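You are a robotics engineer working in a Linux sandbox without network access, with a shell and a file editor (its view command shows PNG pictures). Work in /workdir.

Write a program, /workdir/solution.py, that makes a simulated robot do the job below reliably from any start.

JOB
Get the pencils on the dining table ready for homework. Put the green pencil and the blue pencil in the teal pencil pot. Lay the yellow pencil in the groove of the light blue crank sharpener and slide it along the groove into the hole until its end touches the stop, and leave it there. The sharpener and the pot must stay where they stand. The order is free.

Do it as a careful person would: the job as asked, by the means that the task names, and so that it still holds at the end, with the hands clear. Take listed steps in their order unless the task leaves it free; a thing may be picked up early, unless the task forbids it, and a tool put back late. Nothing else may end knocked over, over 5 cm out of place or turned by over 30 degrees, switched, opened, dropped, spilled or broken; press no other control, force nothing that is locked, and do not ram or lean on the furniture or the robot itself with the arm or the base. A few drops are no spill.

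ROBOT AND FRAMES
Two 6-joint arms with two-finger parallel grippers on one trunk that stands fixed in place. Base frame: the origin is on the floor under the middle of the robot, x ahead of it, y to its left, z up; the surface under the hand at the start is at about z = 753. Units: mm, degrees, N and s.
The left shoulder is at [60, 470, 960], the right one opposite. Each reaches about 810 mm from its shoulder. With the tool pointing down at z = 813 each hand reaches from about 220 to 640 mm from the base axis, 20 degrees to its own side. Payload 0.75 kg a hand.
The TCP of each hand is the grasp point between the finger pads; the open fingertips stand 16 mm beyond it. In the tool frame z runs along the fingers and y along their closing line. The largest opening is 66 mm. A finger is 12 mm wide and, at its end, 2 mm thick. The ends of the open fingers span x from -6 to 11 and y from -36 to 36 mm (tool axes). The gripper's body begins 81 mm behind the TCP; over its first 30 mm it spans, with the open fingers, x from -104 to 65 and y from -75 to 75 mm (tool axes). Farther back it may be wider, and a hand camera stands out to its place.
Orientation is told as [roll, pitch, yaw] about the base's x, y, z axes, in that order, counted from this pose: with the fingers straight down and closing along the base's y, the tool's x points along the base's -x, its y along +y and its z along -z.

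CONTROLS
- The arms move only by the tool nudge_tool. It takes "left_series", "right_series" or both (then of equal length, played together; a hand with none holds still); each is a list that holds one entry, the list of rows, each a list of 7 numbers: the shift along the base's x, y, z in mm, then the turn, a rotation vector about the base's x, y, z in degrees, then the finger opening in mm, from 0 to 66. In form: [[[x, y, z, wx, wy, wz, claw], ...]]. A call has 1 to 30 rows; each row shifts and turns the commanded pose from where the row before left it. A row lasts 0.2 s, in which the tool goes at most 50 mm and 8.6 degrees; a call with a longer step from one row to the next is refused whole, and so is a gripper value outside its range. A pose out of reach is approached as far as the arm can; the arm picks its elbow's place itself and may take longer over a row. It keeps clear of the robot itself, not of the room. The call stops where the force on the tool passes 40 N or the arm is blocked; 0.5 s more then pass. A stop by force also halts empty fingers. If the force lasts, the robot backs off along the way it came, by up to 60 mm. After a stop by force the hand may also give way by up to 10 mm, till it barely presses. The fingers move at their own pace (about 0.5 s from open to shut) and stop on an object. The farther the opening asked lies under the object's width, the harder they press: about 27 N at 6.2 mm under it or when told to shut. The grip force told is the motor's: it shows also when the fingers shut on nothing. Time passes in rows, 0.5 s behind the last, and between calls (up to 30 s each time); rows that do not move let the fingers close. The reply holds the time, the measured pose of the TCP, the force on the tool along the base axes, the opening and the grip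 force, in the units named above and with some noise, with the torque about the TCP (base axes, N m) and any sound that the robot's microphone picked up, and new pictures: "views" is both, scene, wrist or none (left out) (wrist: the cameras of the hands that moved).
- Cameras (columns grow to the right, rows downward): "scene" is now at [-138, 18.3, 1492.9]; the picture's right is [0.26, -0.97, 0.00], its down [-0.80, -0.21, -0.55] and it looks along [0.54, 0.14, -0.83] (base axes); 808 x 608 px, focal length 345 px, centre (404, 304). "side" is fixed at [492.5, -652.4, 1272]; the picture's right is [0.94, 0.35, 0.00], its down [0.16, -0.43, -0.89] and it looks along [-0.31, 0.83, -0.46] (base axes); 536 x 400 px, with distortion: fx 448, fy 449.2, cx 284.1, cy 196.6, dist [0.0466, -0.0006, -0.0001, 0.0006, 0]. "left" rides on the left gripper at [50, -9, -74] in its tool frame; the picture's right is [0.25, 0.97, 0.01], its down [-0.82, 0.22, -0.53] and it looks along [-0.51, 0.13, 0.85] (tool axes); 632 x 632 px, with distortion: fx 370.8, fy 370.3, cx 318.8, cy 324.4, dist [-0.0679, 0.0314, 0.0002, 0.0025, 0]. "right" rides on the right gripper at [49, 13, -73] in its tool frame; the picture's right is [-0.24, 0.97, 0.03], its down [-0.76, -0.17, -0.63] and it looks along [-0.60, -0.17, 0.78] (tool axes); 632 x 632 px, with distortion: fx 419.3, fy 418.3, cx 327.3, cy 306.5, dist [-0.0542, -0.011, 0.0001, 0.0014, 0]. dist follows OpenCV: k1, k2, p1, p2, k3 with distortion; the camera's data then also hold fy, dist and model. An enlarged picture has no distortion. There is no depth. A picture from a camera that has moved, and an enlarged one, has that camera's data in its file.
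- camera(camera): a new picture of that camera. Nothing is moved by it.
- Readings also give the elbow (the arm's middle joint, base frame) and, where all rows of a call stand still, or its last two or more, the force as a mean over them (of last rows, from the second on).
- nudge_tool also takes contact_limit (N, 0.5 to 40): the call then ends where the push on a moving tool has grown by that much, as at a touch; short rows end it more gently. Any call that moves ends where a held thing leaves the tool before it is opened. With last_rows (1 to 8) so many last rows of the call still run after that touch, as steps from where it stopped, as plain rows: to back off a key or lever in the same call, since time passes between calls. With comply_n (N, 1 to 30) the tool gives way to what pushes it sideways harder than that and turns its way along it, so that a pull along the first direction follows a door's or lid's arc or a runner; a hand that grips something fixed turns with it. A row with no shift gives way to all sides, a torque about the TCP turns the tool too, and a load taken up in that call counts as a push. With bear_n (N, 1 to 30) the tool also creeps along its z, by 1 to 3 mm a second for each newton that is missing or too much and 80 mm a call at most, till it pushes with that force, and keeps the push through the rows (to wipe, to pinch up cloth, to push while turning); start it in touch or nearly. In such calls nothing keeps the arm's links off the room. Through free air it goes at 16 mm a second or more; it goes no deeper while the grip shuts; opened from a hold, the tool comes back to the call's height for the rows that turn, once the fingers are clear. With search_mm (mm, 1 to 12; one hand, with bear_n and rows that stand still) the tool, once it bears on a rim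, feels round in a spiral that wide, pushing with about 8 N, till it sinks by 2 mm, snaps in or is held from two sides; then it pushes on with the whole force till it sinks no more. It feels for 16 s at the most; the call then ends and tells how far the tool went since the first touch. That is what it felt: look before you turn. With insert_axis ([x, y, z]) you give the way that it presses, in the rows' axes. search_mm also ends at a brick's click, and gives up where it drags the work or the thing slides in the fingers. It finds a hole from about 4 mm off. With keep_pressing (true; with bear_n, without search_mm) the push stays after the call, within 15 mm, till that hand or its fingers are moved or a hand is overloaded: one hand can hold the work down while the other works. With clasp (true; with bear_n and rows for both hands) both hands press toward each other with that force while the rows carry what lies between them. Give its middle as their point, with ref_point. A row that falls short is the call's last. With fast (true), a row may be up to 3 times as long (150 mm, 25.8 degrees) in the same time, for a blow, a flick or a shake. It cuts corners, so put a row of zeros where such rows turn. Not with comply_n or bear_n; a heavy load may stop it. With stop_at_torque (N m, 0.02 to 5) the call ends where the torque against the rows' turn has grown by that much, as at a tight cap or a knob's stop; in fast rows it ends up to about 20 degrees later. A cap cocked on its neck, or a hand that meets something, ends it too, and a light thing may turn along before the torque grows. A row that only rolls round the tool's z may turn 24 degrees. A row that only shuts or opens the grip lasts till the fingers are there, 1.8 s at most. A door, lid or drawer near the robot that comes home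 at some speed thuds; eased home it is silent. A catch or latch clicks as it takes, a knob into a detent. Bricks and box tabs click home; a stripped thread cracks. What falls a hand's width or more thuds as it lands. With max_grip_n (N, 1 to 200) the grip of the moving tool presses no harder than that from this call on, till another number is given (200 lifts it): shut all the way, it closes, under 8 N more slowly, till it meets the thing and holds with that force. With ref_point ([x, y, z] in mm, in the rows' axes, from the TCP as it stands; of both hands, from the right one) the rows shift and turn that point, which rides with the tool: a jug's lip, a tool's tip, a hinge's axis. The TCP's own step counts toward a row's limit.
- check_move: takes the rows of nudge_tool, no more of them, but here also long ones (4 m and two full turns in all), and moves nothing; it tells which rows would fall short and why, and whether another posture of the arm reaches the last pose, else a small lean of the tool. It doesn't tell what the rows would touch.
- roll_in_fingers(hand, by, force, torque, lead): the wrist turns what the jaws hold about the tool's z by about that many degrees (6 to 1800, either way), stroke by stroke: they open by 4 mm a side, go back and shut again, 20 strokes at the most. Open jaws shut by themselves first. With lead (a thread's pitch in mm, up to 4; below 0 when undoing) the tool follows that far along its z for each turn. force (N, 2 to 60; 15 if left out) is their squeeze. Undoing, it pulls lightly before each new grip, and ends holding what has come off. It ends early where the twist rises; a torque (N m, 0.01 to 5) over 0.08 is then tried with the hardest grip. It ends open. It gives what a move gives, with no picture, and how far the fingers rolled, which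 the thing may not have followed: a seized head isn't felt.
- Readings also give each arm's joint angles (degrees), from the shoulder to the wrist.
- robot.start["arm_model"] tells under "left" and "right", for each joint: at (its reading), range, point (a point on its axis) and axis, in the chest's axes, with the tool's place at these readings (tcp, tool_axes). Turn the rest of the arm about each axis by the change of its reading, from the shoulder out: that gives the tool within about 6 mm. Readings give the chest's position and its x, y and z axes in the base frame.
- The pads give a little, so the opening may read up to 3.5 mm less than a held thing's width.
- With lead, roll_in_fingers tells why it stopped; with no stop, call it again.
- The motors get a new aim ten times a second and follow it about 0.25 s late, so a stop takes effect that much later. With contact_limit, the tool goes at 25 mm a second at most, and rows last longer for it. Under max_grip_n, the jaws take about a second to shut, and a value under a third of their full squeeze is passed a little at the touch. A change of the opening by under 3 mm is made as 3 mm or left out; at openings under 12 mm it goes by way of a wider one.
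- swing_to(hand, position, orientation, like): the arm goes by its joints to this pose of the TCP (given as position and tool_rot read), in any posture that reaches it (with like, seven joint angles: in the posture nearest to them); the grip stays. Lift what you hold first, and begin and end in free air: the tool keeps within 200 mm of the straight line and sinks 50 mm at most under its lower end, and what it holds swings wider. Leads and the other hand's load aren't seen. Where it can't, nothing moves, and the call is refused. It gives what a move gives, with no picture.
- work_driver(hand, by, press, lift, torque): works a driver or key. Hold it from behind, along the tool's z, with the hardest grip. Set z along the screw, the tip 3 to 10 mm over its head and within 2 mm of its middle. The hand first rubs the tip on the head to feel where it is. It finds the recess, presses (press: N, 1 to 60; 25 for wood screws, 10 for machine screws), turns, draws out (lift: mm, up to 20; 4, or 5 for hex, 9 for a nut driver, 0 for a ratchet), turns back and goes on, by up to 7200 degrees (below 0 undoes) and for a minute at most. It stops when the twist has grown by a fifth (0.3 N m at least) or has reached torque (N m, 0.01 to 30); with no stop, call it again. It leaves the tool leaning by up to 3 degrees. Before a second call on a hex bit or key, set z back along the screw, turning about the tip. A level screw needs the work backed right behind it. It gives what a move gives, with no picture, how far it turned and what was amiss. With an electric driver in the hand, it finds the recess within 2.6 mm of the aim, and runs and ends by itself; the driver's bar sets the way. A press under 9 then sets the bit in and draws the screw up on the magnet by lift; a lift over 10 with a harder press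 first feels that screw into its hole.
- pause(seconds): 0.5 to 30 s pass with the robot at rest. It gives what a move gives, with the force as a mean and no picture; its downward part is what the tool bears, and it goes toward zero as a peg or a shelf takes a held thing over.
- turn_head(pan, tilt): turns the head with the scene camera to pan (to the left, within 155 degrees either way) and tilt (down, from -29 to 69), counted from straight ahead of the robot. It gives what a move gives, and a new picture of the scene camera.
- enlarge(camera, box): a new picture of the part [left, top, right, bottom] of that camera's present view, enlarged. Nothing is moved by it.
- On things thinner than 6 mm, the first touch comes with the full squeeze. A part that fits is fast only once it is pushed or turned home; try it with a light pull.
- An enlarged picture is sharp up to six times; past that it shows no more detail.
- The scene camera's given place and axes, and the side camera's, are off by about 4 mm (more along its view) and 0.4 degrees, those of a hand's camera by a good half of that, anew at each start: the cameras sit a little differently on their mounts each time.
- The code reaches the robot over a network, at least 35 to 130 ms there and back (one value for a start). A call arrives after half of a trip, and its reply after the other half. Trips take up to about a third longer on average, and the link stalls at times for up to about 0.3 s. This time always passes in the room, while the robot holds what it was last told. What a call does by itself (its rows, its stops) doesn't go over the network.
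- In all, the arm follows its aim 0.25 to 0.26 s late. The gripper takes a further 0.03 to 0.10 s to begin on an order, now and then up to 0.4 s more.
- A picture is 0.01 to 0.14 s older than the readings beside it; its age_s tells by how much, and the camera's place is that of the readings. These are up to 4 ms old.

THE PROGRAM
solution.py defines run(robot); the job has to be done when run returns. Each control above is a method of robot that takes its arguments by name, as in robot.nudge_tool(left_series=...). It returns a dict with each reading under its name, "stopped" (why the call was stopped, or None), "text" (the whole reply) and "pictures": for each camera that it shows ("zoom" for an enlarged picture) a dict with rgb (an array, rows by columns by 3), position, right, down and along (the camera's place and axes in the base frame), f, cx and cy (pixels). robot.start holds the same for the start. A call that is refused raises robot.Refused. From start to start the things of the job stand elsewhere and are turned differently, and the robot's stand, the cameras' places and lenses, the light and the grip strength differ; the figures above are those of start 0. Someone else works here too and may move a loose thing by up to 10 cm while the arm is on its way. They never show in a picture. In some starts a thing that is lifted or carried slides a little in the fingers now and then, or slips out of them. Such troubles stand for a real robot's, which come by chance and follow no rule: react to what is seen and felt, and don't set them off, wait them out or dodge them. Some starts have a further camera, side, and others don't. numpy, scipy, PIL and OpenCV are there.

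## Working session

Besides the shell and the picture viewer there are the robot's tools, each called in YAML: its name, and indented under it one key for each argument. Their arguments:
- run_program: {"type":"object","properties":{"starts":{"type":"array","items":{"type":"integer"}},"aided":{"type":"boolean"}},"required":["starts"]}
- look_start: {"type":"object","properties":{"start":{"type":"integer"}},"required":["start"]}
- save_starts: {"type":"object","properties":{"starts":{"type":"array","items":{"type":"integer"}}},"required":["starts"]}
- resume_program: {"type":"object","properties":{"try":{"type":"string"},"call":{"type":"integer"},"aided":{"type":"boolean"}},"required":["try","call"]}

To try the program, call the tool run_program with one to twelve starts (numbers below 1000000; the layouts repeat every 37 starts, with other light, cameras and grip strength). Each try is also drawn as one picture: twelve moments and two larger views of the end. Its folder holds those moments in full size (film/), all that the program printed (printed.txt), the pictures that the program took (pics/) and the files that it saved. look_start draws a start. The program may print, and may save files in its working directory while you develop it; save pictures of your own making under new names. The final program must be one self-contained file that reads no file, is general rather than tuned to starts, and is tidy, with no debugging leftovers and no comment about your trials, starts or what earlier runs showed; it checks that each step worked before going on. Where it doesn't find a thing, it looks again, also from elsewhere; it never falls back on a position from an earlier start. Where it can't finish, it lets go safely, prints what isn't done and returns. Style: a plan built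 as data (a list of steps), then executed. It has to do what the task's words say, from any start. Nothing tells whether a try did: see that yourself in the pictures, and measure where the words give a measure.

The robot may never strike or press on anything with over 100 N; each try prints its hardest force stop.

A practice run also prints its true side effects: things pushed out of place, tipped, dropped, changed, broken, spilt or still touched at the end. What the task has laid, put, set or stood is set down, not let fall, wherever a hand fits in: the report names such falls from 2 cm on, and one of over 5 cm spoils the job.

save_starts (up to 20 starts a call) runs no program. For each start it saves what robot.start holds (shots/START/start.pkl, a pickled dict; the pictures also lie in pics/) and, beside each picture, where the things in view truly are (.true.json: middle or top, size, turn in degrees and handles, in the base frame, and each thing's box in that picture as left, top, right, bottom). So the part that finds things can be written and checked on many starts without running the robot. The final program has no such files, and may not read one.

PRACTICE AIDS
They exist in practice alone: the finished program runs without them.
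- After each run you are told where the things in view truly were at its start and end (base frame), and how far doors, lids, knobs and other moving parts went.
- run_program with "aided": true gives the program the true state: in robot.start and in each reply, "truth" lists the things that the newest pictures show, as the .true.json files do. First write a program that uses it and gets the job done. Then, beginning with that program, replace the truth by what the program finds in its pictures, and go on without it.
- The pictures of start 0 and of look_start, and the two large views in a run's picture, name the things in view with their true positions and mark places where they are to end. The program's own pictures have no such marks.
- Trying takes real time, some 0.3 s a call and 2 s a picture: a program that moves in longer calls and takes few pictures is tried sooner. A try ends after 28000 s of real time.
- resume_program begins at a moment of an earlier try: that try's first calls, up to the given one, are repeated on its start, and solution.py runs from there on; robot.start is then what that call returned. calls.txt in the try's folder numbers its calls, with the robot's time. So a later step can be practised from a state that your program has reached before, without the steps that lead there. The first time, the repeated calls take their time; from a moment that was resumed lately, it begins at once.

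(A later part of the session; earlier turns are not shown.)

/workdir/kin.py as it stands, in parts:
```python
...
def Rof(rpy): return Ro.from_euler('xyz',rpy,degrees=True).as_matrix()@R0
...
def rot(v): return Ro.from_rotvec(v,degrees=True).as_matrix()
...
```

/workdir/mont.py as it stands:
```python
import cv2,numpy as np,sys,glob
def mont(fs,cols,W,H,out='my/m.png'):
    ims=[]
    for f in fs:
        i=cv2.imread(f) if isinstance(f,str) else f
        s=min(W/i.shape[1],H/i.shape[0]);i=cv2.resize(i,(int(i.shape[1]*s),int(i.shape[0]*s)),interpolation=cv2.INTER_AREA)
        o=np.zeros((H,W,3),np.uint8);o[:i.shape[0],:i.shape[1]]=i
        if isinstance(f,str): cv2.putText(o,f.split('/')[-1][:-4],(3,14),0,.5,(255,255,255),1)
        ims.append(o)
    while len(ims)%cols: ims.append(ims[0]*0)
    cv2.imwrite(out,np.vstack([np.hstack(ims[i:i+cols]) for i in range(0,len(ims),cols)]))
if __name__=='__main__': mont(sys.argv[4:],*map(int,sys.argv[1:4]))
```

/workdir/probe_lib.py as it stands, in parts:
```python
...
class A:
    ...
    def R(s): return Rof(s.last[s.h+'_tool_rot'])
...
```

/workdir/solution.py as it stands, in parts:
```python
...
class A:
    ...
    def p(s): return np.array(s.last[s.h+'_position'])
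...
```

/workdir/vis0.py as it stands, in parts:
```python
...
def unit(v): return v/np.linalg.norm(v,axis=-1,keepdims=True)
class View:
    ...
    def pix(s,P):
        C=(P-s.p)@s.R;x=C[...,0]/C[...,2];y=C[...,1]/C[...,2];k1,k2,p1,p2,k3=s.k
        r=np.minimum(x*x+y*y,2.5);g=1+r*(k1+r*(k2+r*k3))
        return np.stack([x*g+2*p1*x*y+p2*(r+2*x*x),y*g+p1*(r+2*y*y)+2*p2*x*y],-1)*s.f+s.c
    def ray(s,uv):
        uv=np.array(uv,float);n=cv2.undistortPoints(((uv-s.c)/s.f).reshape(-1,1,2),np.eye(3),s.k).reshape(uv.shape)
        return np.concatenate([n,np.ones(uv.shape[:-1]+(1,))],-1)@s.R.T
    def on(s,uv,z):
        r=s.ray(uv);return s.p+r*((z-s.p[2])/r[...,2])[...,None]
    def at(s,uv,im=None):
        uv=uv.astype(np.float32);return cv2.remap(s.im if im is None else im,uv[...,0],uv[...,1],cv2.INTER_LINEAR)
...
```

View /workdir/my/m2.png

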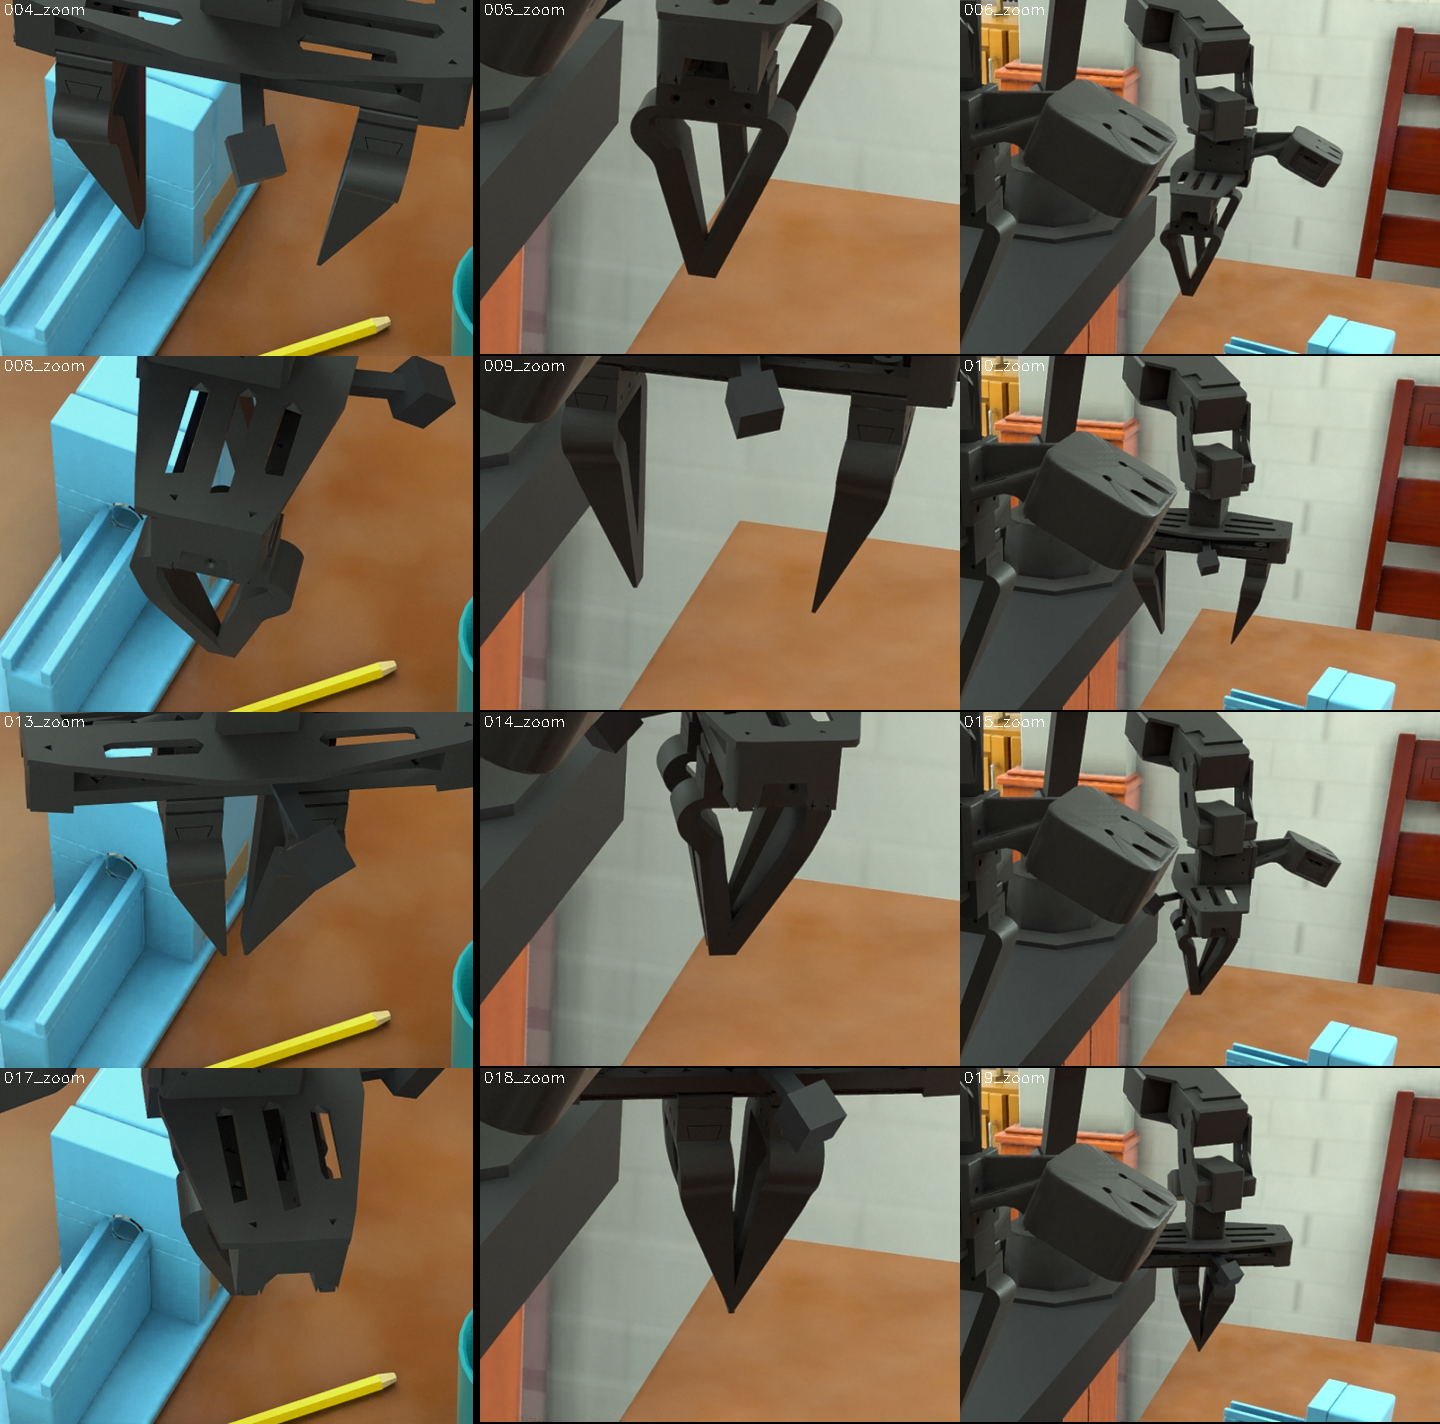

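View /workdir/my/m.png

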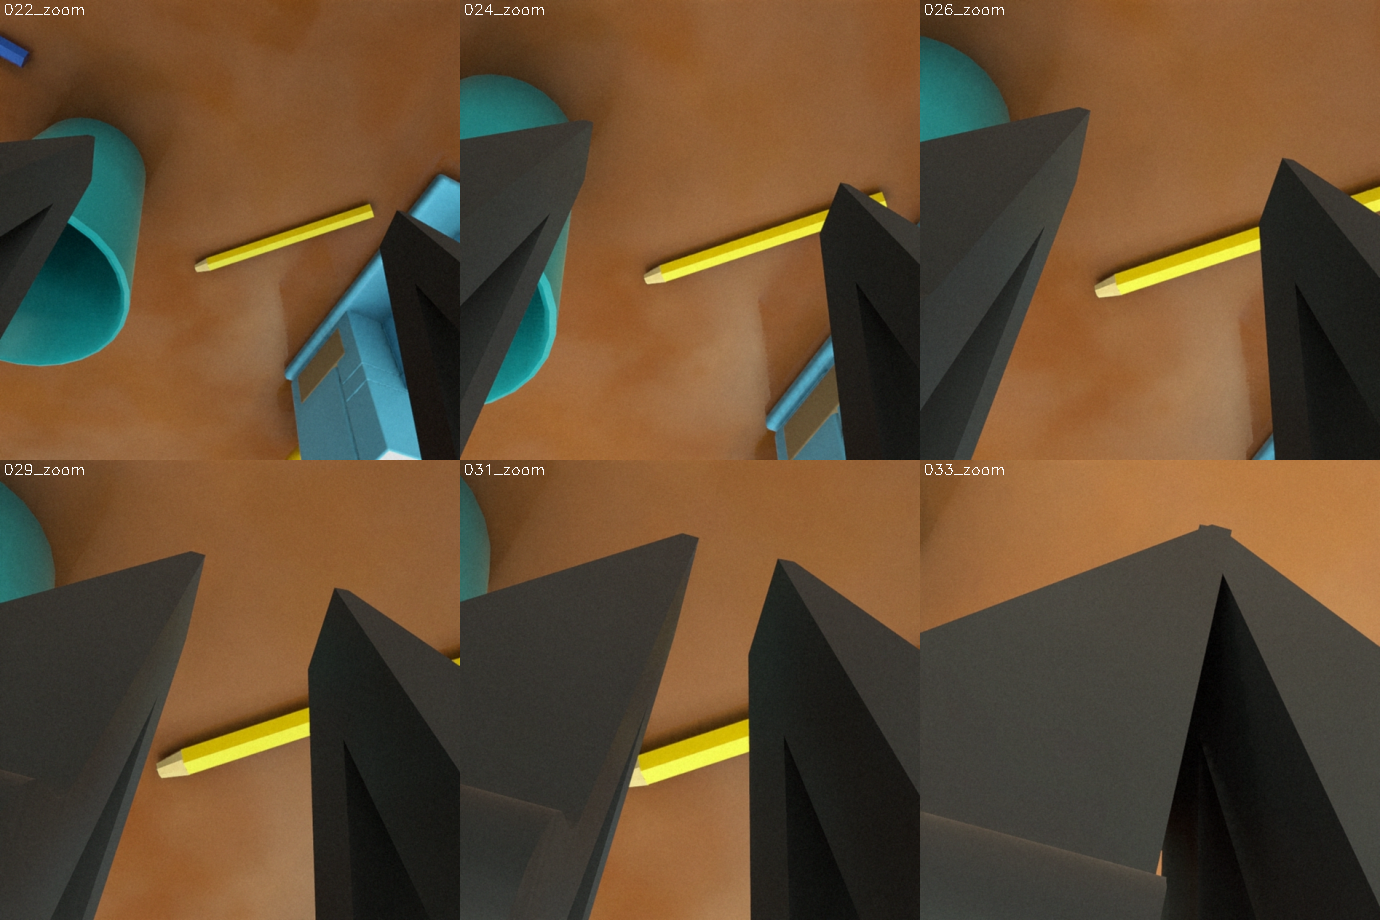

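```bash
cd /workdir; cat > t4.py <<'E'
from vis0 import *
import pickle,json
items=[]
def tv(c,L,h):
    v=View(c);R=Rof(L[h+'_tool_rot']);v.p=R.T@(v.p-L[h+'_position']);v.R=R.T@v.R;return v
for s in range(20):
    d=pickle.load(open(f'shots/{s}/start.pkl','rb'))
    for j,h in enumerate(('left','right')): items.append((tv(d['pictures'][h],d,h),d[h+'_width'],2*s+j))
for c,L,z in pickle.load(open('runs/004_start0/log.pkl','rb')):
    if c=='left' and L['left_width']>3: items.append((tv(z,L,'left'),L['left_width'],0))
v=items[-3][0];S=632/460
for nm,uv,z in [('A',(1090-920,110),15),('B',(1077-920,182),15),('C',(1079-920,107),15),('A',(1283-920,158),15),('B',(1260-920,222),15),('C',(1293-920,161),15)]:
    print(nm,v.on(np.array(uv)*S,z),items[-3][1]/2)
def fpts(m,w):
    X=[];T=[]
    for s,g in zip((-1,1),m.reshape(2,-1)):
        A=g[:3];B=g[3:6];C=A+[0,g[6],0];D=np.r_[g[7:9],-15];E=np.r_[g[9:11],-15]
        for a,b,n in((D,C,12),(A,B,6),(B,E,12)):
            P=a+(b-a)*((np.arange(n)+1)/(n+1))[:,None]
            X.append((P+[0,w/2,0])*[1,s,1]);T.append(np.tile(unit(b-a)*[1,s,1]*s,(n,1)))
    return np.vstack(X),np.vstack(T)
def pixm(v,X,y): return v.pix((X-v.p-y[:3])@rot(y[3:6])+v.p)
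def fmatch(v,X,T,y,rng):
    uv=pixm(v,X,y);t=unit(pixm(v,X+T,y)-uv);n=np.stack([-t[:,1],t[:,0]],1)
    s=np.arange(-rng-3,rng+3.01,.5)
    prof=sum(v.at(uv[:,None]+n[:,None]*s[None,:,None]+t[:,None]*k) for k in(-2,0,2))/3
    a=prof[:,:-12];b=prof[:,12:];g=prof[:,7:-5]-prof[:,5:-7];s=s[6:-6]
    G=np.where((np.ptp(a,axis=-1)<25)&(a.max(-1)<110)&(b.max(-1)>a.max(-1)+35)&(np.ptp(b,axis=-1)>30),g.sum(-1),0)
    k=G[:,1:-1].argmax(1)+1;r=np.arange(len(k));K=(G[r,k]>5)&(G[r,k-1]>0)&(G[r,k+1]>0)&(uv>5).all(1)&(uv<626).all(1)
    off=s[k]+.25*(G[r,k-1]-G[r,k+1])/np.minimum(G[r,k-1]-2*G[r,k]+G[r,k+1],-1e-6)
    return uv+n*off[:,None],n,K
m=np.tile([8,0,15,-4,0,15,1.3,16,14,-17,3],2).astype(float);Y=np.zeros((40,6));m0=m.copy()
from scipy.sparse import lil_matrix
for rng in(40,15,5,3):
    M=[fmatch(v,*fpts(m,w),Y[i],int(rng*(1+(v.f[0]>500)))) for v,w,i in items]
    def f(z):
        m=z[:22];Y=z[22:].reshape(-1,6);r=[]
        for (v,w,i),(uv,n,K) in zip(items,M):
            e=((pixm(v,fpts(m,w)[0],Y[i])-uv)*n).sum(1)[K]/(rng/10);r.append(np.sign(e)*np.sqrt(np.log1p(e*e)))
        return np.concatenate(r+[(Y/[1.5,1.5,1.5,.2,.2,.2]).ravel(),(m-m0)*.1])
    s=least_squares(f,np.r_[m,Y.ravel()],max_nfev=12);m=s.x[:22];Y=s.x[22:].reshape(-1,6)
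    print(rng,m.reshape(2,-1),np.median(abs(s.fun[:-262]))*rng/10,len(s.fun))
print(Y[0],Y.std(0),Y[::2].mean(0),Y[1::2].mean(0));print(np.array([Y[i,:3]@v.R for v,w,i in items[:40]]).std(0))
print(np.sqrt(np.diag(np.linalg.inv(s.jac.T@s.jac)))[:22])
E
python3 t4.py
```

```text
A [ 11.28 -10.27  15.  ] 12.3
B [ 1.55 -9.98 15.  ] 12.3
C [ 11.32 -11.57  15.  ] 12.3
A [11.12 13.33 15.  ] 12.3
B [ 1.86 13.33 15.  ] 12.3
C [11.04 14.61 15.  ] 12.3
40 [[  7.25   0.15  18.86  -2.51   0.43  16.28   3.4   14.34  18.1  -12.99   3.29]
 [  8.31  -1.12  15.52  -1.3   -0.3   14.19   5.8   14.56  17.87 -11.7    2.61]] 0.3562405249452686 2058
15 [[  7.66   0.2   17.68  -1.61   0.13  18.13   3.51  14.16  18.19 -13.66   3.47]
 [  8.29  -0.89  15.27  -0.48  -0.66  16.12   5.41  14.54  17.38 -12.15   2.68]] 0.14183922674045457 2059
5 [[  7.62   0.2   17.75  -1.61   0.1   17.68   3.45  13.99  18.53 -13.78   3.47]
 [  8.44  -0.79  15.41  -0.51  -0.63  15.87   4.85  14.74  16.94 -11.98   2.65]] 0.09856451623821956 2081
3 [[  7.84   0.21  17.87  -1.48   0.12  17.79   3.29  14.3   18.28 -13.54   3.48]
 [  8.93  -0.55  16.07  -0.63  -0.56  16.08   2.42  15.28  15.3  -12.1    2.68]] 0.06948848422444182 2093
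[-0.05 -2.26 -1.44 -0.21 -0.25 -0.05] [1.42 1.92 2.19 0.13 0.1  0.14] [ 0.15 -0.11  0.47 -0.05  0.02  0.02] [-0.16  0.12 -0.45  0.04 -0.02 -0.  ]
[1.78 1.48 2.28]
[0.26 0.24 0.27 0.25 0.25 0.27 0.15 0.26 0.33 0.28 0.25 0.27 0.25 0.3  0.25 0.25 0.28 0.26 0.27 0.39 0.29 0.25]
```

```bash
cd /workdir; python3 - <<'E'
src=open('t4.py').read().split("from scipy.sparse")[0]
src+='''
m[[0,11]]=10;m[[3,14]]=0;m0=m.copy()
pw=np.full(22,.05);pw[[6,17]]=100
for rng in(40,15,5,3,3):
    M=[fmatch(v,*fpts(m,w),Y[i],int(rng*(1+(v.f[0]>500)))) for v,w,i in items]
    def f(z):
        m=z[:22];Y=z[22:].reshape(-1,6);r=[]
        for (v,w,i),(uv,n,K) in zip(items,M):
            r.append(((pixm(v,fpts(m,w)[0],Y[i])-uv)*n).sum(1)[K]/(rng/10))
        return np.concatenate(r+[(Y/[1.5,1.5,1.5,.2,.2,.2]).ravel(),(m-m0)*pw])
    z=np.r_[m,Y.ravel()];r=f(z);J=np.array([(f(z+d*1e-4)-r)/1e-4 for d in np.eye(len(z))]).T
    for it in range(10):
        r=f(z);w=1/(1+r*r);w[-262:]=1;H=J.T@(J*w[:,None]);z=z-np.linalg.solve(H,J.T@(w*r))
    m=z[:22];Y=z[22:].reshape(-1,6)
    print(rng,m.reshape(2,-1),np.median(abs(r[:-262]))*rng/10,len(r))
print(Y[0],Y.std(0),Y[::2].mean(0),Y[1::2].mean(0));print(np.array([Y[i,:3]@v.R for v,w,i in items[:40]]).std(0))
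print(np.sqrt(np.diag(np.linalg.inv(H)))[:22])
'''
open('t5.py','w').write(src)
E
python3 t5.py | tail -11
```

```text
15 [[  8.31   0.41  18.65  -1.49   0.12  17.63   1.3   14.02  18.82 -13.69   3.53]
 [  9.44  -0.62  15.86  -0.37  -0.68  15.67   1.3   15.25  15.4  -11.92   2.62]] 0.1502018539012243 2091
5 [[  8.26   0.45  18.81  -1.48   0.14  17.86   1.3   14.08  18.87 -13.6    3.51]
 [  9.12  -0.42  16.51  -0.63  -0.59  16.11   1.3   15.37  15.02 -12.14   2.67]] 0.08815764468193822 2096
3 [[  8.26   0.42  18.78  -1.46   0.11  17.86   1.3   14.17  18.61 -13.5    3.46]
 [  9.11  -0.37  16.51  -0.65  -0.55  16.09   1.3   15.32  15.17 -12.16   2.72]] 0.067644004000848 2088
3 [[  8.25   0.44  18.8   -1.46   0.12  17.85   1.3   14.18  18.59 -13.5    3.47]
 [  9.13  -0.38  16.47  -0.63  -0.56  16.07   1.3   15.33  15.15 -12.12   2.7 ]] 0.06802855777276509 2098
[ 0.03 -2.12 -1.48 -0.16 -0.29  0.01] [1.44 1.92 2.19 0.13 0.12 0.14] [ 0.12 -0.13  0.47 -0.06  0.05  0.02] [-0.12  0.13 -0.47  0.04 -0.05  0.01]
[1.78 1.49 2.27]
[0.25 0.25 0.28 0.25 0.25 0.27 0.01 0.26 0.33 0.28 0.25 0.26 0.25 0.3  0.25 0.25 0.28 0.01 0.27 0.38 0.29 0.25]
```

```bash
cd /workdir; python3 - <<'E'
from mont import *
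a=cv2.imread('runs/004_start0/pics/018_zoom.png')[200:300,230:330];b=cv2.imread('runs/004_start0/pics/014_zoom.png')[200:300,220:320];c=cv2.imread('runs/004_start0/pics/013_zoom.png')[340:440,350:450]
cv2.imwrite('my/m.png',np.hstack([cv2.resize((255*(i/255.)**.5).astype(np.uint8),None,fx=4,fy=4,interpolation=cv2.INTER_CUBIC) for i in(a,b,c)]))
src=open('t5.py').read()
src=src.replace("zip((-1,1),m.reshape(2,-1))","zip((-1,1),[m[:11]]*2)").replace("return np.vstack(X),np.vstack(T)","return np.vstack(X)@rot(m[11:14]).T+[0,m[14],0],np.vstack(T)").replace("m0=m.copy()\npw","m[11:]=0;m0=m.copy()\npw")
open('t6.py','w').write(src)
E
python3 t6.py | tail -6
```

```text
 [  0.13  -2.21   0.16  -0.04   0.     0.     0.     0.     0.     0.     0.  ]] 0.06861751102889013 2066
3 [[  8.65   0.39  18.37  -1.18   0.12  17.89   1.3   14.49  16.42 -13.88   3.41]
 [  0.12  -1.34   0.15  -0.05   0.     0.     0.     0.     0.     0.     0.  ]] 0.06619114326454698 2064
[-0.15 -1.49 -1.72  0.11 -0.22  0.32] [1.44 1.93 2.3  0.12 0.11 0.13] [-0.05 -0.23  0.77  0.01  0.04 -0.04] [ 0.05  0.23 -0.78 -0.   -0.04  0.04]
[1.77 1.51 2.37]
[ 4.99  0.02  2.47  4.91  0.01  0.36  0.01  4.57  1.75  5.87  0.4   0.04 15.68  0.05  0.24 20.   20.    0.01 20.   20.   20.   20.  ]
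```

View /workdir/my/m.png

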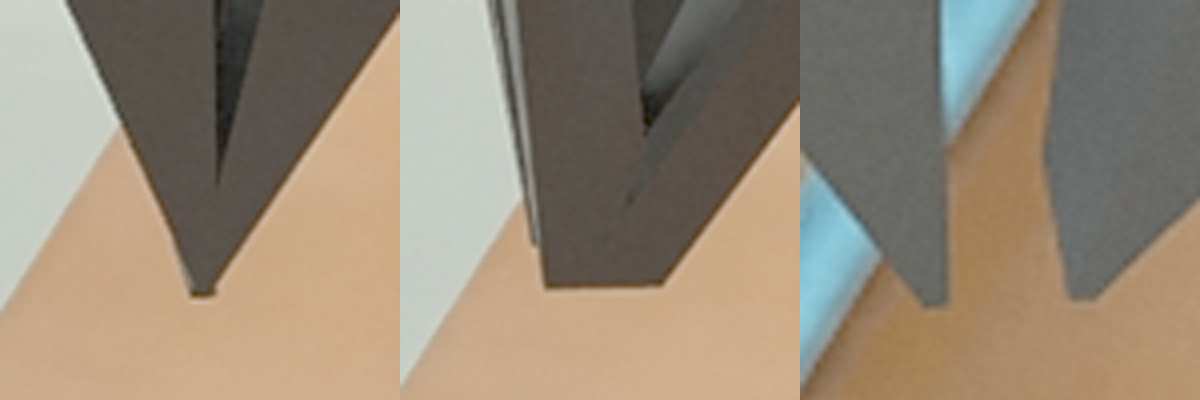

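```bash
cd /workdir; sed -i 's/pw\[\[6,17\]\]=100/pw[[6,17,11,12,13,14]]=1000/' t6.py; python3 t6.py | tail -5 | head -3; python3 - <<'E'
from vis0 import *
import pickle,json
d=pickle.load(open('shots/0/start.pkl','rb'))
sc,sd=View(d['pictures']['scene']),View(d['pictures']['side'])
for z in(810,830,850): print(z,sc.on([(245,310),(530,379),(660,408)],z)[:,:2].ravel(),sd.on([(140,400),(345,135)],z)[:,:2].ravel())
print('table',sc.on([(537,369),(555,98),(234,302)],753))
c=json.load(open(f'runs/002_start0/pics/006_zoom.json'));c['rgb']=np.zeros((9,9,3),np.uint8);v=View(c)
z0=749.2
P=v.on(np.array([(1158,885),(1315,888),(1236,823),(1232,945),(1163,885),(1310,888)])-[808,632],z0+95);print(P,np.linalg.norm(P[0]-P[1]),np.linalg.norm(P[4]-P[5]))
P=v.on(np.array([(1329,1070),(1339,1067),(1358,1058),(1554,989),(927,964),(1091,909),(1105,905)])-[808,632],z0+3.5);print(np.linalg.norm(P[:3]-P[3],axis=1),np.linalg.norm(P[5:]-P[4],axis=1))
from mont import *
ims=[]
for s in(0,5,10,15):
    d=pickle.load(open(f'shots/{s}/start.pkl','rb'));v=View(d['pictures']['scene'])
    z0=json.load(open(f'shots/{s}/pics/000_scene.true.json'))['things'][0]['foot_top_z'][0]
    x,y=np.meshgrid(np.arange(1100,100,-2.),np.arange(600,-600,-2.),indexing='ij')
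    im=v.at(v.pix(np.stack([x,y,0*x+z0],-1)),v.rgb)[...,::-1].copy();im[::50]=255;im[:,::50]=255
    ims+=[im,f'shots/{s}/pics/000_side.png']
mont(ims,4,450,375)
E
```

```text
3 [[  8.22   0.39  18.51  -1.61   0.12  17.85   1.3   14.84  16.7  -13.4    3.36]
 [  0.    -0.     0.     0.     0.     0.     0.     0.     0.     0.     0.  ]] 0.06733698630224212 2059
[-0.15 -1.66 -1.71  0.02 -0.23  0.21] [1.44 1.93 2.3  0.13 0.11 0.16] [-0.07 -0.31  0.74 -0.05  0.04 -0.13] [ 0.07  0.29 -0.73 -0.04 -0.04  0.05]
810 [ 188.19  489.78  187.09 -166.68  191.9  -418.72] [ 204.86 -372.02  213.24  605.88]
830 [ 178.64  475.98  177.57 -161.26  182.24 -405.92] [ 217.31 -384.16  225.33  551.41]
850 [ 169.08  462.17  168.05 -155.84  172.57 -393.12] [ 229.77 -396.3   237.42  496.94]
table [[ 242.75 -196.12  753.  ]
 [1521.01 -208.7   753.  ]
 [ 230.2   568.89  753.  ]]
[[391.96  41.44 844.2 ]
 [409.19 -30.51 844.2 ]
 [439.44  11.91 844.2 ]
 [365.91   1.98 844.2 ]
 [392.56  39.16 844.2 ]
 [408.59 -28.23 844.2 ]] 73.9921816691924 69.27059419049979
[132.6  127.06 115.5 ] [ 94.91 103.  ]
```

View /workdir/my/m.png

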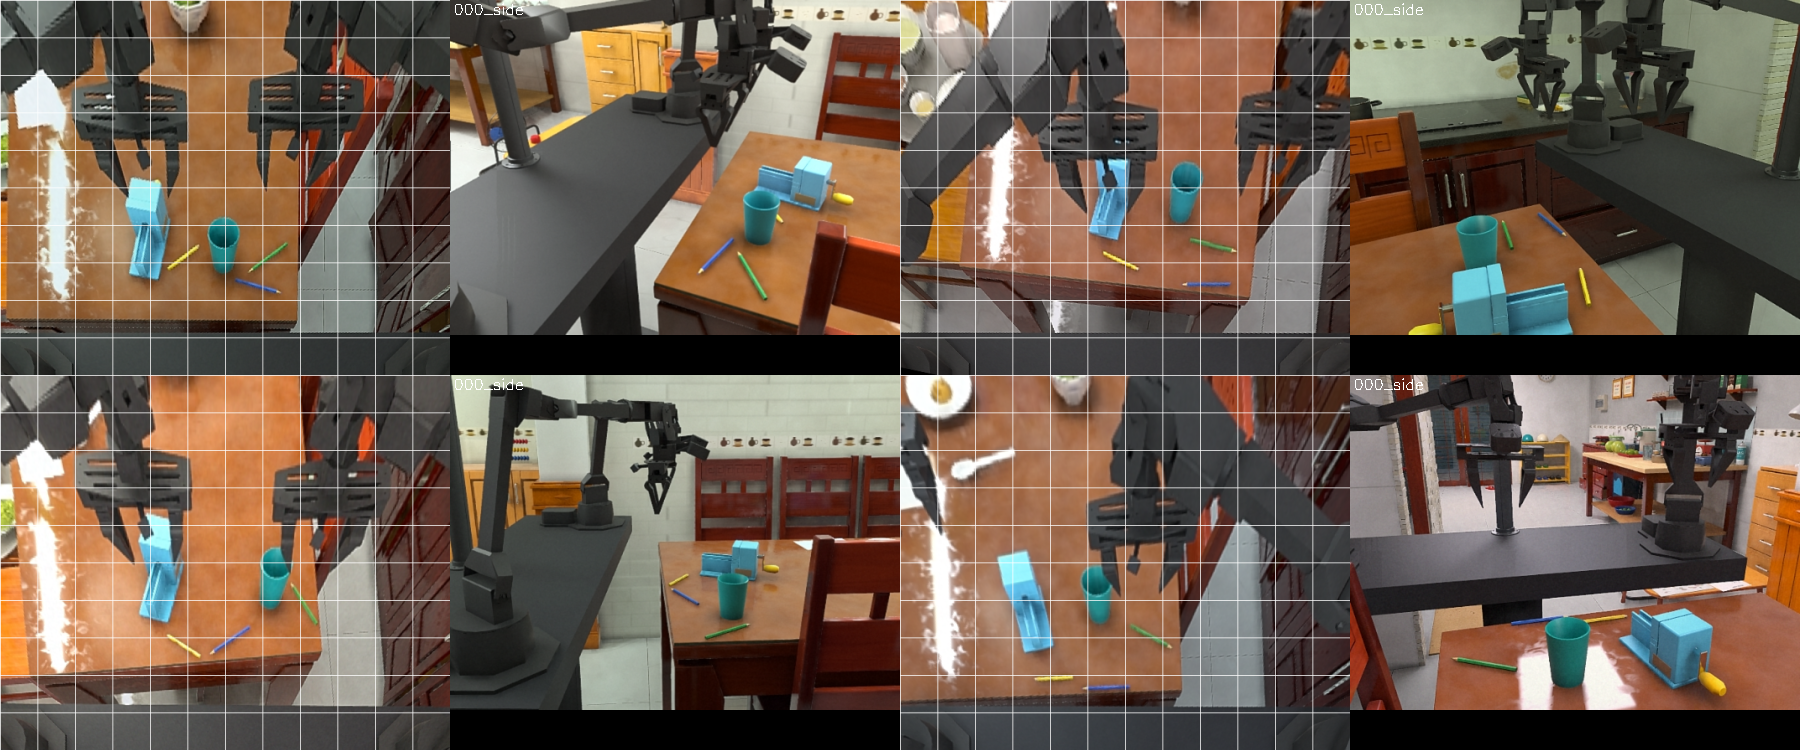

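```bash
cd /workdir; python3 - <<'E'
from vis0 import *
import pickle,json
from mont import *
ims=[]
for s in(0,10,14,19):
    d=pickle.load(open(f'shots/{s}/start.pkl','rb'));v=View(d['pictures']['scene'])
    u=v.pix(np.array([600,-280,900.])).astype(int);print(s,u-[110,110])
    ims.append(cv2.resize(v.rgb[u[1]-110:u[1]+110,u[0]-110:u[0]+110,::-1],None,fx=2,fy=2))
for s in(0,10,14,19): ims.append(cv2.imread(f'shots/{s}/pics/000_side.png')[:,96:])
mont(ims,4,440,440)
E
```

```text
0 [488 111]
10 [402 106]
14 [385 110]
19 [444 153]
```

View /workdir/my/m.png

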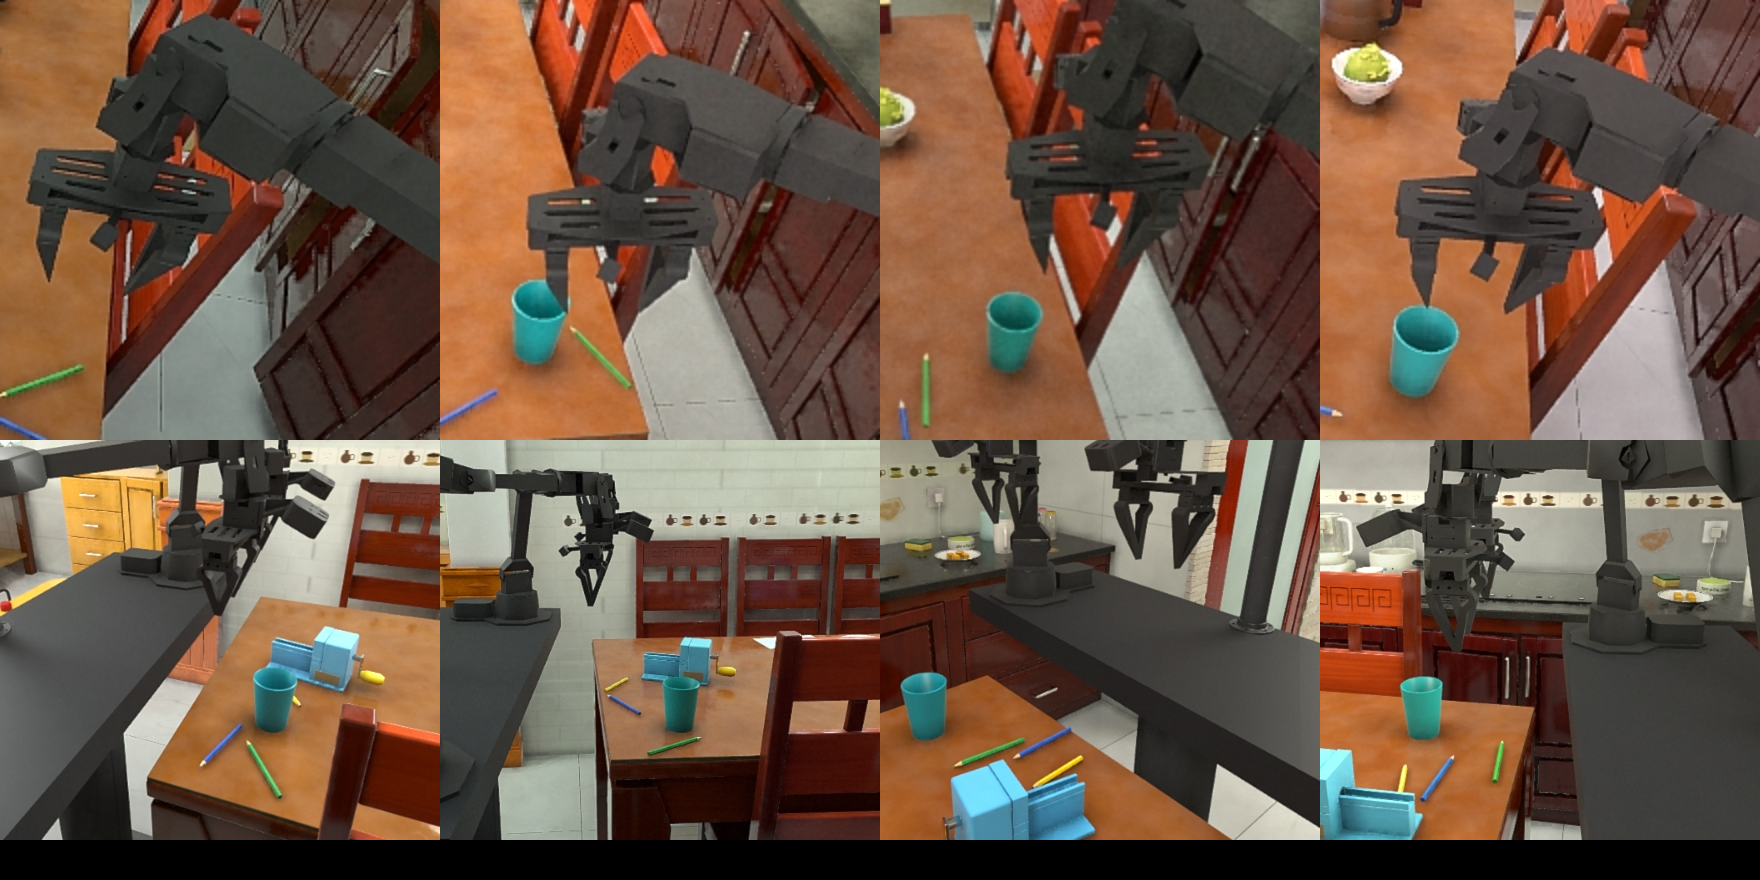

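```bash
cd /workdir; python3 - <<'E'
from vis0 import *
import pickle,json
def tri(vs,uvs):
    A=0;b=0
    for v,u in zip(vs,uvs):
        r=unit(v.ray(u));M=np.eye(3)-np.outer(r,r);A=A+M;b=b+M@v.p
    return np.linalg.solve(A,b)
def V(s):
    d=pickle.load(open(f'shots/{s}/start.pkl','rb'));return View(d['pictures']['scene']),View(d['pictures']['side'])
print(tri(V(0),[(488+266/2,111+195/2),(96+359,712-440)]),V(0)[1].on((96+148,780-440),753))
print(tri(V(19),[(444+(1678-1320)/2,153+201/2),(96+1411-1320,572-440)]),V(19)[1].on((96+1533-1320,708-440),757))
print(V(10)[1].on((96+789-440,633-440),1030),V(10)[1].on((96+608-440,760-440),754))
for z in (750,650,550): print(V(0)[0].on((488+110/2,111+385/2),z))
E
```

```text
[ 520.5  -272.05 1008.19] [ 253.7  -194.01  753.  ]
[ 508.95 -371.22 1005.99] [ 241.02 -240.92  757.  ]
[ 619.49 -397.05 1030.  ] [ 360.39 -263.76  754.  ]
[ 432.7  -202.95  750.  ]
[ 509.52 -232.73  650.  ]
[ 586.34 -262.51  550.  ]
```

```bash
mkdir -p /workdir/src; cd /workdir; cat > src/a_geometry.py <<'E'
"""Stand the green and blue pencils in the pot and slide the yellow one into the sharpener.

Every picture is matched against models of the things and of the fingers.  One filter turns
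these matches into the places of the things and the errors of the arms and cameras.  Grasps
and paths are chosen against that estimate.  The job itself is the list in build_plan().
Units are mm and degrees.
"""
import itertools
from collections import namedtuple

import cv2
import numpy as np
from scipy.optimize import least_squares
from scipy.spatial.transform import Rotation

SIDES = ("left", "right")
UP = np.array([0.0, 0.0, 1.0])
FINGERS_DOWN = np.diag([-1.0, 1.0, -1.0])
WIDE_OPEN = 66.0


class Trouble(Exception):
    """An action did not have the result that it should have."""


# ---------------------------------------------------------------------------- geometry

def norm(v):
    return np.linalg.norm(v, axis=-1)


def unit(v):
    return v / np.maximum(norm(v), 1e-12)[..., None]


def dot(a, b):
    return (a * b).sum(-1)


def rot(vector):
    return Rotation.from_rotvec(np.array(vector, float), degrees=True).as_matrix()


def rotvec(matrix):
    return Rotation.from_matrix(matrix).as_rotvec(degrees=True)


def heading(yaw):
    """Level unit vectors at the given angles."""
    yaw = np.radians(yaw)
    return np.stack([np.cos(yaw), np.sin(yaw), np.zeros_like(yaw)], -1)


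def yaw_of(v):
    return np.degrees(np.arctan2(v[..., 1], v[..., 0]))


def grid(*values):
    """All combinations of the given values, one flat array for each argument."""
    return [g.ravel().astype(float) for g in np.meshgrid(*values, indexing="ij")]


def box_distance(points, low, high):
    out = np.maximum(np.subtract(low, points), np.subtract(points, high))
    return norm(np.maximum(out, 0)) + np.minimum(out.max(-1), 0)


def segment_distance(points, a, b):
    share = np.clip(dot(points - a, b - a) / dot(b - a, b - a), 0, 1)
    return norm(points - a - share[..., None] * (b - a))


class Pose:
    """A place p and axes R (as columns); both may be stacks of many."""

    def __init__(self, p=(0, 0, 0), R=np.eye(3)):
        self.p, self.R = np.asarray(p, float), np.asarray(R, float)

    def __matmul__(self, other):
        return Pose(self.p + (self.R @ other.p[..., None])[..., 0], self.R @ other.R)

    def __getitem__(self, index):
        return Pose(self.p[index], self.R[index])

    def inverse(self):
        return Pose(-self.p @ self.R, self.R.T)

    def out(self, points):
        """Points of this frame, told in its parent frame."""
        points = np.asarray(points, float)
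        if points.ndim == 1:
            return self.p + self.R @ points
        return self.p[..., None, :] + points @ np.swapaxes(self.R, -1, -2)

    def into(self, points):
        return (points - self.p) @ self.R

    def shifted(self, shift):
        return Pose(self.p + shift, self.R)

    def nudged(self, twist):
        """Shifted along and turned about its own axes."""
        return self @ Pose(twist[:3], rot(twist[3:6]))


def pose_along(point, direction):
    """The frame at a point whose x is the direction and whose y is level."""
    across = heading(yaw_of(direction) + 90)
    return Pose(point, np.stack([direction, across, np.cross(direction, across)], -1))
E
cat > src/b_arm.py <<'E'
# ---------------------------------------------------------------------------- arms

class Kinematics:
    """A waist, a shoulder, an elbow and a ball wrist, taken from the robot's arm model."""

    LEAST_BEND = 16.0

    def __init__(self, model, chest):
        real = [i for i, axis in enumerate(model["axis"]) if any(axis)]
        self.limits = np.array(model["range"])[real]
        self.at = np.array(model["at"])[real]
        self.points = np.array(model["point"])[real] + chest
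        self.axes = unit(np.array(model["axis"])[real])
        self.tool = Pose(np.add(model["tcp"], chest), rot(rotvec(np.transpose(model["tool_axes"]))))
        straight_wrist = np.r_[self.at[:3], 0, 0, 0]
        self.tool, self.points, self.axes = self._chain(straight_wrist)
        self.at = straight_wrist
        self.shoulder, elbow, wrist = self.points[[1, 2, 4]]
        self.upper, self.fore = norm(elbow - self.shoulder), norm(wrist - elbow)
        self.wrist_in_tool = self.tool.into(wrist)
        self.zero = self.at[:3] - self._arm_angles(wrist)

    def _chain(self, q):
        motion, points, axes = Pose(), [], []
        for point, axis, turn in zip(self.points, self.axes, rot(self.axes * (q - self.at)[:, None])):
            points.append(motion.out(point))
            axes.append(motion.R @ axis)
            motion = motion @ Pose(point - turn @ point, turn)
        return motion @ self.tool, np.array(points), np.array(axes)

    def _arm_angles(self, wrist):
        """Waist, shoulder and elbow bend; a wrist out of reach is drawn in at its height."""
        a, b, v = self.upper, self.fore, wrist - self.shoulder
        longest = np.sqrt(a * a + b * b + 2 * a * b * np.cos(np.radians(self.LEAST_BEND)))
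        span = np.clip(norm(v), 50, longest)
        rise = np.arcsin(np.clip(v[..., 2] / span, -1, 1))
        rise = rise + np.arccos((a * a + span ** 2 - b * b) / (2 * a * span))
        bend = np.arccos((span ** 2 - a * a - b * b) / (2 * a * b))
        return np.stack([yaw_of(v) * np.sign(self.axes[0, 2]), -np.degrees(rise), np.degrees(bend)], -1)

    def pose(self, q):
        return self._chain(q)[0]

    def jacobian(self, q):
        tool, points, axes = self._chain(q)
        return np.vstack([np.radians(np.cross(axes, tool.p - points)).T, axes.T])

    def joints(self, pose):
        arm = self.zero + self._arm_angles(pose.out(self.wrist_in_tool))
        rest = pose.R @ self.tool.R.T
        for i in range(3):
            rest = rot(-self.axes[i] * (arm - self.at[:3])[..., i, None]) @ rest
        roll, pitch = self.axes[3], self.axes[4]
        basis = np.stack([roll, pitch, np.cross(roll, pitch)], -1)
        m = basis.T @ rest @ basis
        wrist = [np.arctan2(m[..., 1, 0], -m[..., 2, 0]), np.arccos(np.clip(m[..., 0, 0], -1, 1)),
                 np.arctan2(m[..., 0, 1], m[..., 0, 2]) * np.sign(roll @ self.axes[5])]
        return np.concatenate([arm, np.degrees(np.stack(wrist, -1))], -1)

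    def bend(self, q):
        return q[..., 2] - self.zero[2]


class Arm:
    """Drives one arm by its readings.

    Friction lets each joint rest anywhere in a band round its command.  The band is learned
    from the moves, and the command leads each joint by the band's edge.
    """

    FIRST_BAND = np.array([0.3, 1.3, 0.6, 0.3, 0.3, 0.3])
    NO_MOVE = np.array([0.03, 0.05, 0.05, 0.1, 0.1, 0.15])

    def __init__(self, robot, side):
        self.robot, self.side = robot, side
        self.kin = Kinematics(robot.start["arm_model"][side], np.array(robot.start["chest position"]))
        self.band = self.FIRST_BAND.copy()
        self.read(robot.start)
        self.opening = min(self.width, WIDE_OPEN)
        self._forget_command()

    def read(self, reply):
        turn = Rotation.from_euler("xyz", reply[self.side + "_tool_rot"], degrees=True)
        self.reading = Pose(reply[self.side + "_position"], turn.as_matrix() @ FINGERS_DOWN)
        self.q = self.kin.joints(self.reading)
        self.width = reply[self.side + "_width"]

    def _forget_command(self):
        self.command = self.q.copy()
        self.lead = self.band / 2
        self.way = np.zeros(6)

    def _learn(self, before, way):
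        """Update the band from where the joints came to rest."""
        lead = self.command - self.q
        moved = (self.q - before) * way > 2 * self.NO_MOVE
        if np.abs(self.q - before).max() < 12:
            seen = np.where(way > 0, lead - self.lead + self.band, self.lead - lead)
            seen = np.clip(seen, 0.3 * self.FIRST_BAND, 3 * self.FIRST_BAND)
            self.band = np.where(moved & (way == -self.way), (self.band + 0.9 * seen) / 2, self.band)
        self.lead = np.clip(self.lead, lead, lead + self.band)
        self.lead = np.where(moved, lead + self.band * (way < 0), self.lead)
        self.way = np.where(moved, way, self.way)

    def _send(self, commands, rest, **options):
        poses = [self.kin.pose(q) for q in [self.command, *commands]]
        rows = [[*(b.p - a.p), *rotvec(b.R @ a.R.T)] for a, b in zip(poses, poses[1:])]
        rows = [[*map(float, row), float(self.opening)] for row in rows + [[0] * 6] * rest]
        for first in range(0, len(rows), 30):
            reply = self.robot.nudge_tool(**{self.side + "_series": [rows[first:first + 30]]}, **options)
            self.read(reply)
            if reply["stopped"]:
                self._forget_command()
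                raise Trouble(f"the {self.side} arm was stopped: {reply['stopped']}")
            self.command = [self.command, *commands[:first + 30]][-1]

    def follow(self, waypoints, step=30.0):
        """Go through joint waypoints at up to step mm a row, easing in and out."""
        knots = np.array([self.q, *waypoints])
        fine = np.vstack([np.linspace(a, b, 8, endpoint=False) for a, b in zip(knots, knots[1:])] + [knots[-1]])
        poses = [self.kin.pose(q) for q in fine]
        turn_step = min(6.0, step / 2)
        rows = np.cumsum([0] + [max(norm(b.p - a.p) / step, norm(rotvec(b.R @ a.R.T)) / turn_step, 1e-6)
                                for a, b in zip(poses, poses[1:])])
        count = int(np.ceil(rows[-1])) + 2
        speed = np.minimum(np.minimum(np.arange(1, count + 1), np.arange(count, 0, -1)), 3)
        before, passed, way = self.q, self.q, np.zeros(6)
        lead, commands = self.command - self.q, []
        for row in np.cumsum(speed) / speed.sum() * rows[-1]:
            q = np.array([np.interp(row, rows, joint) for joint in fine.T])
            moves = np.abs(q - passed) > self.NO_MOVE
            way, passed = np.where(moves, np.sign(q - passed), way), np.where(moves, q, passed)
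            lead = np.where(way != 0, self.lead - self.band * (way < 0), lead)
            commands.append(q + lead)
        self._send(commands, rest=2)
        self._learn(before, way)

    def set_fingers(self, opening, **options):
        self.opening = opening
        self._send([], rest=5, **options)
E
cat src/a_geometry.py src/b_arm.py > solution.py; cat >> solution.py <<'E'
np.set_printoptions(precision=1,suppress=True,linewidth=200)
def run(robot):
    A={s:Arm(robot,s) for s in SIDES}
    last={}
    for s,a in A.items():
        rd=a.read
        def read(r,rd=rd): last['r']=r;rd(r)
        a.read=read
        print(a.q,robot.start[s+'_joint angles'])
        a.follow([a.kin.joints(Pose([250,450*(1 if s=='left' else -1),1060],FINGERS_DOWN))])
    a=A['left'];errs=[]
    for r,yaw in((400,-170),(480,0),(540,90),(570,-90),(585,0),(595,0)):
        xy=a.kin.shoulder+r*heading(-50)
        for z,st in((930,30),(900,8),(888,3)):
            T=Pose([xy[0],xy[1],z],rot([0,0,yaw])@FINGERS_DOWN);o=[]
            for k in range(3):
                try: a.follow([a.kin.joints(T)],st)
                except Trouble as e: print(e)
                o.append(a.reading.p-T.p)
            print(r,z,'bend %.0f'%a.kin.bend(a.q),*o,'F %.0f'%norm(np.array(last['r']['left_force'])))
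    print(a.band*10)
E
```

```text
(no output)
```

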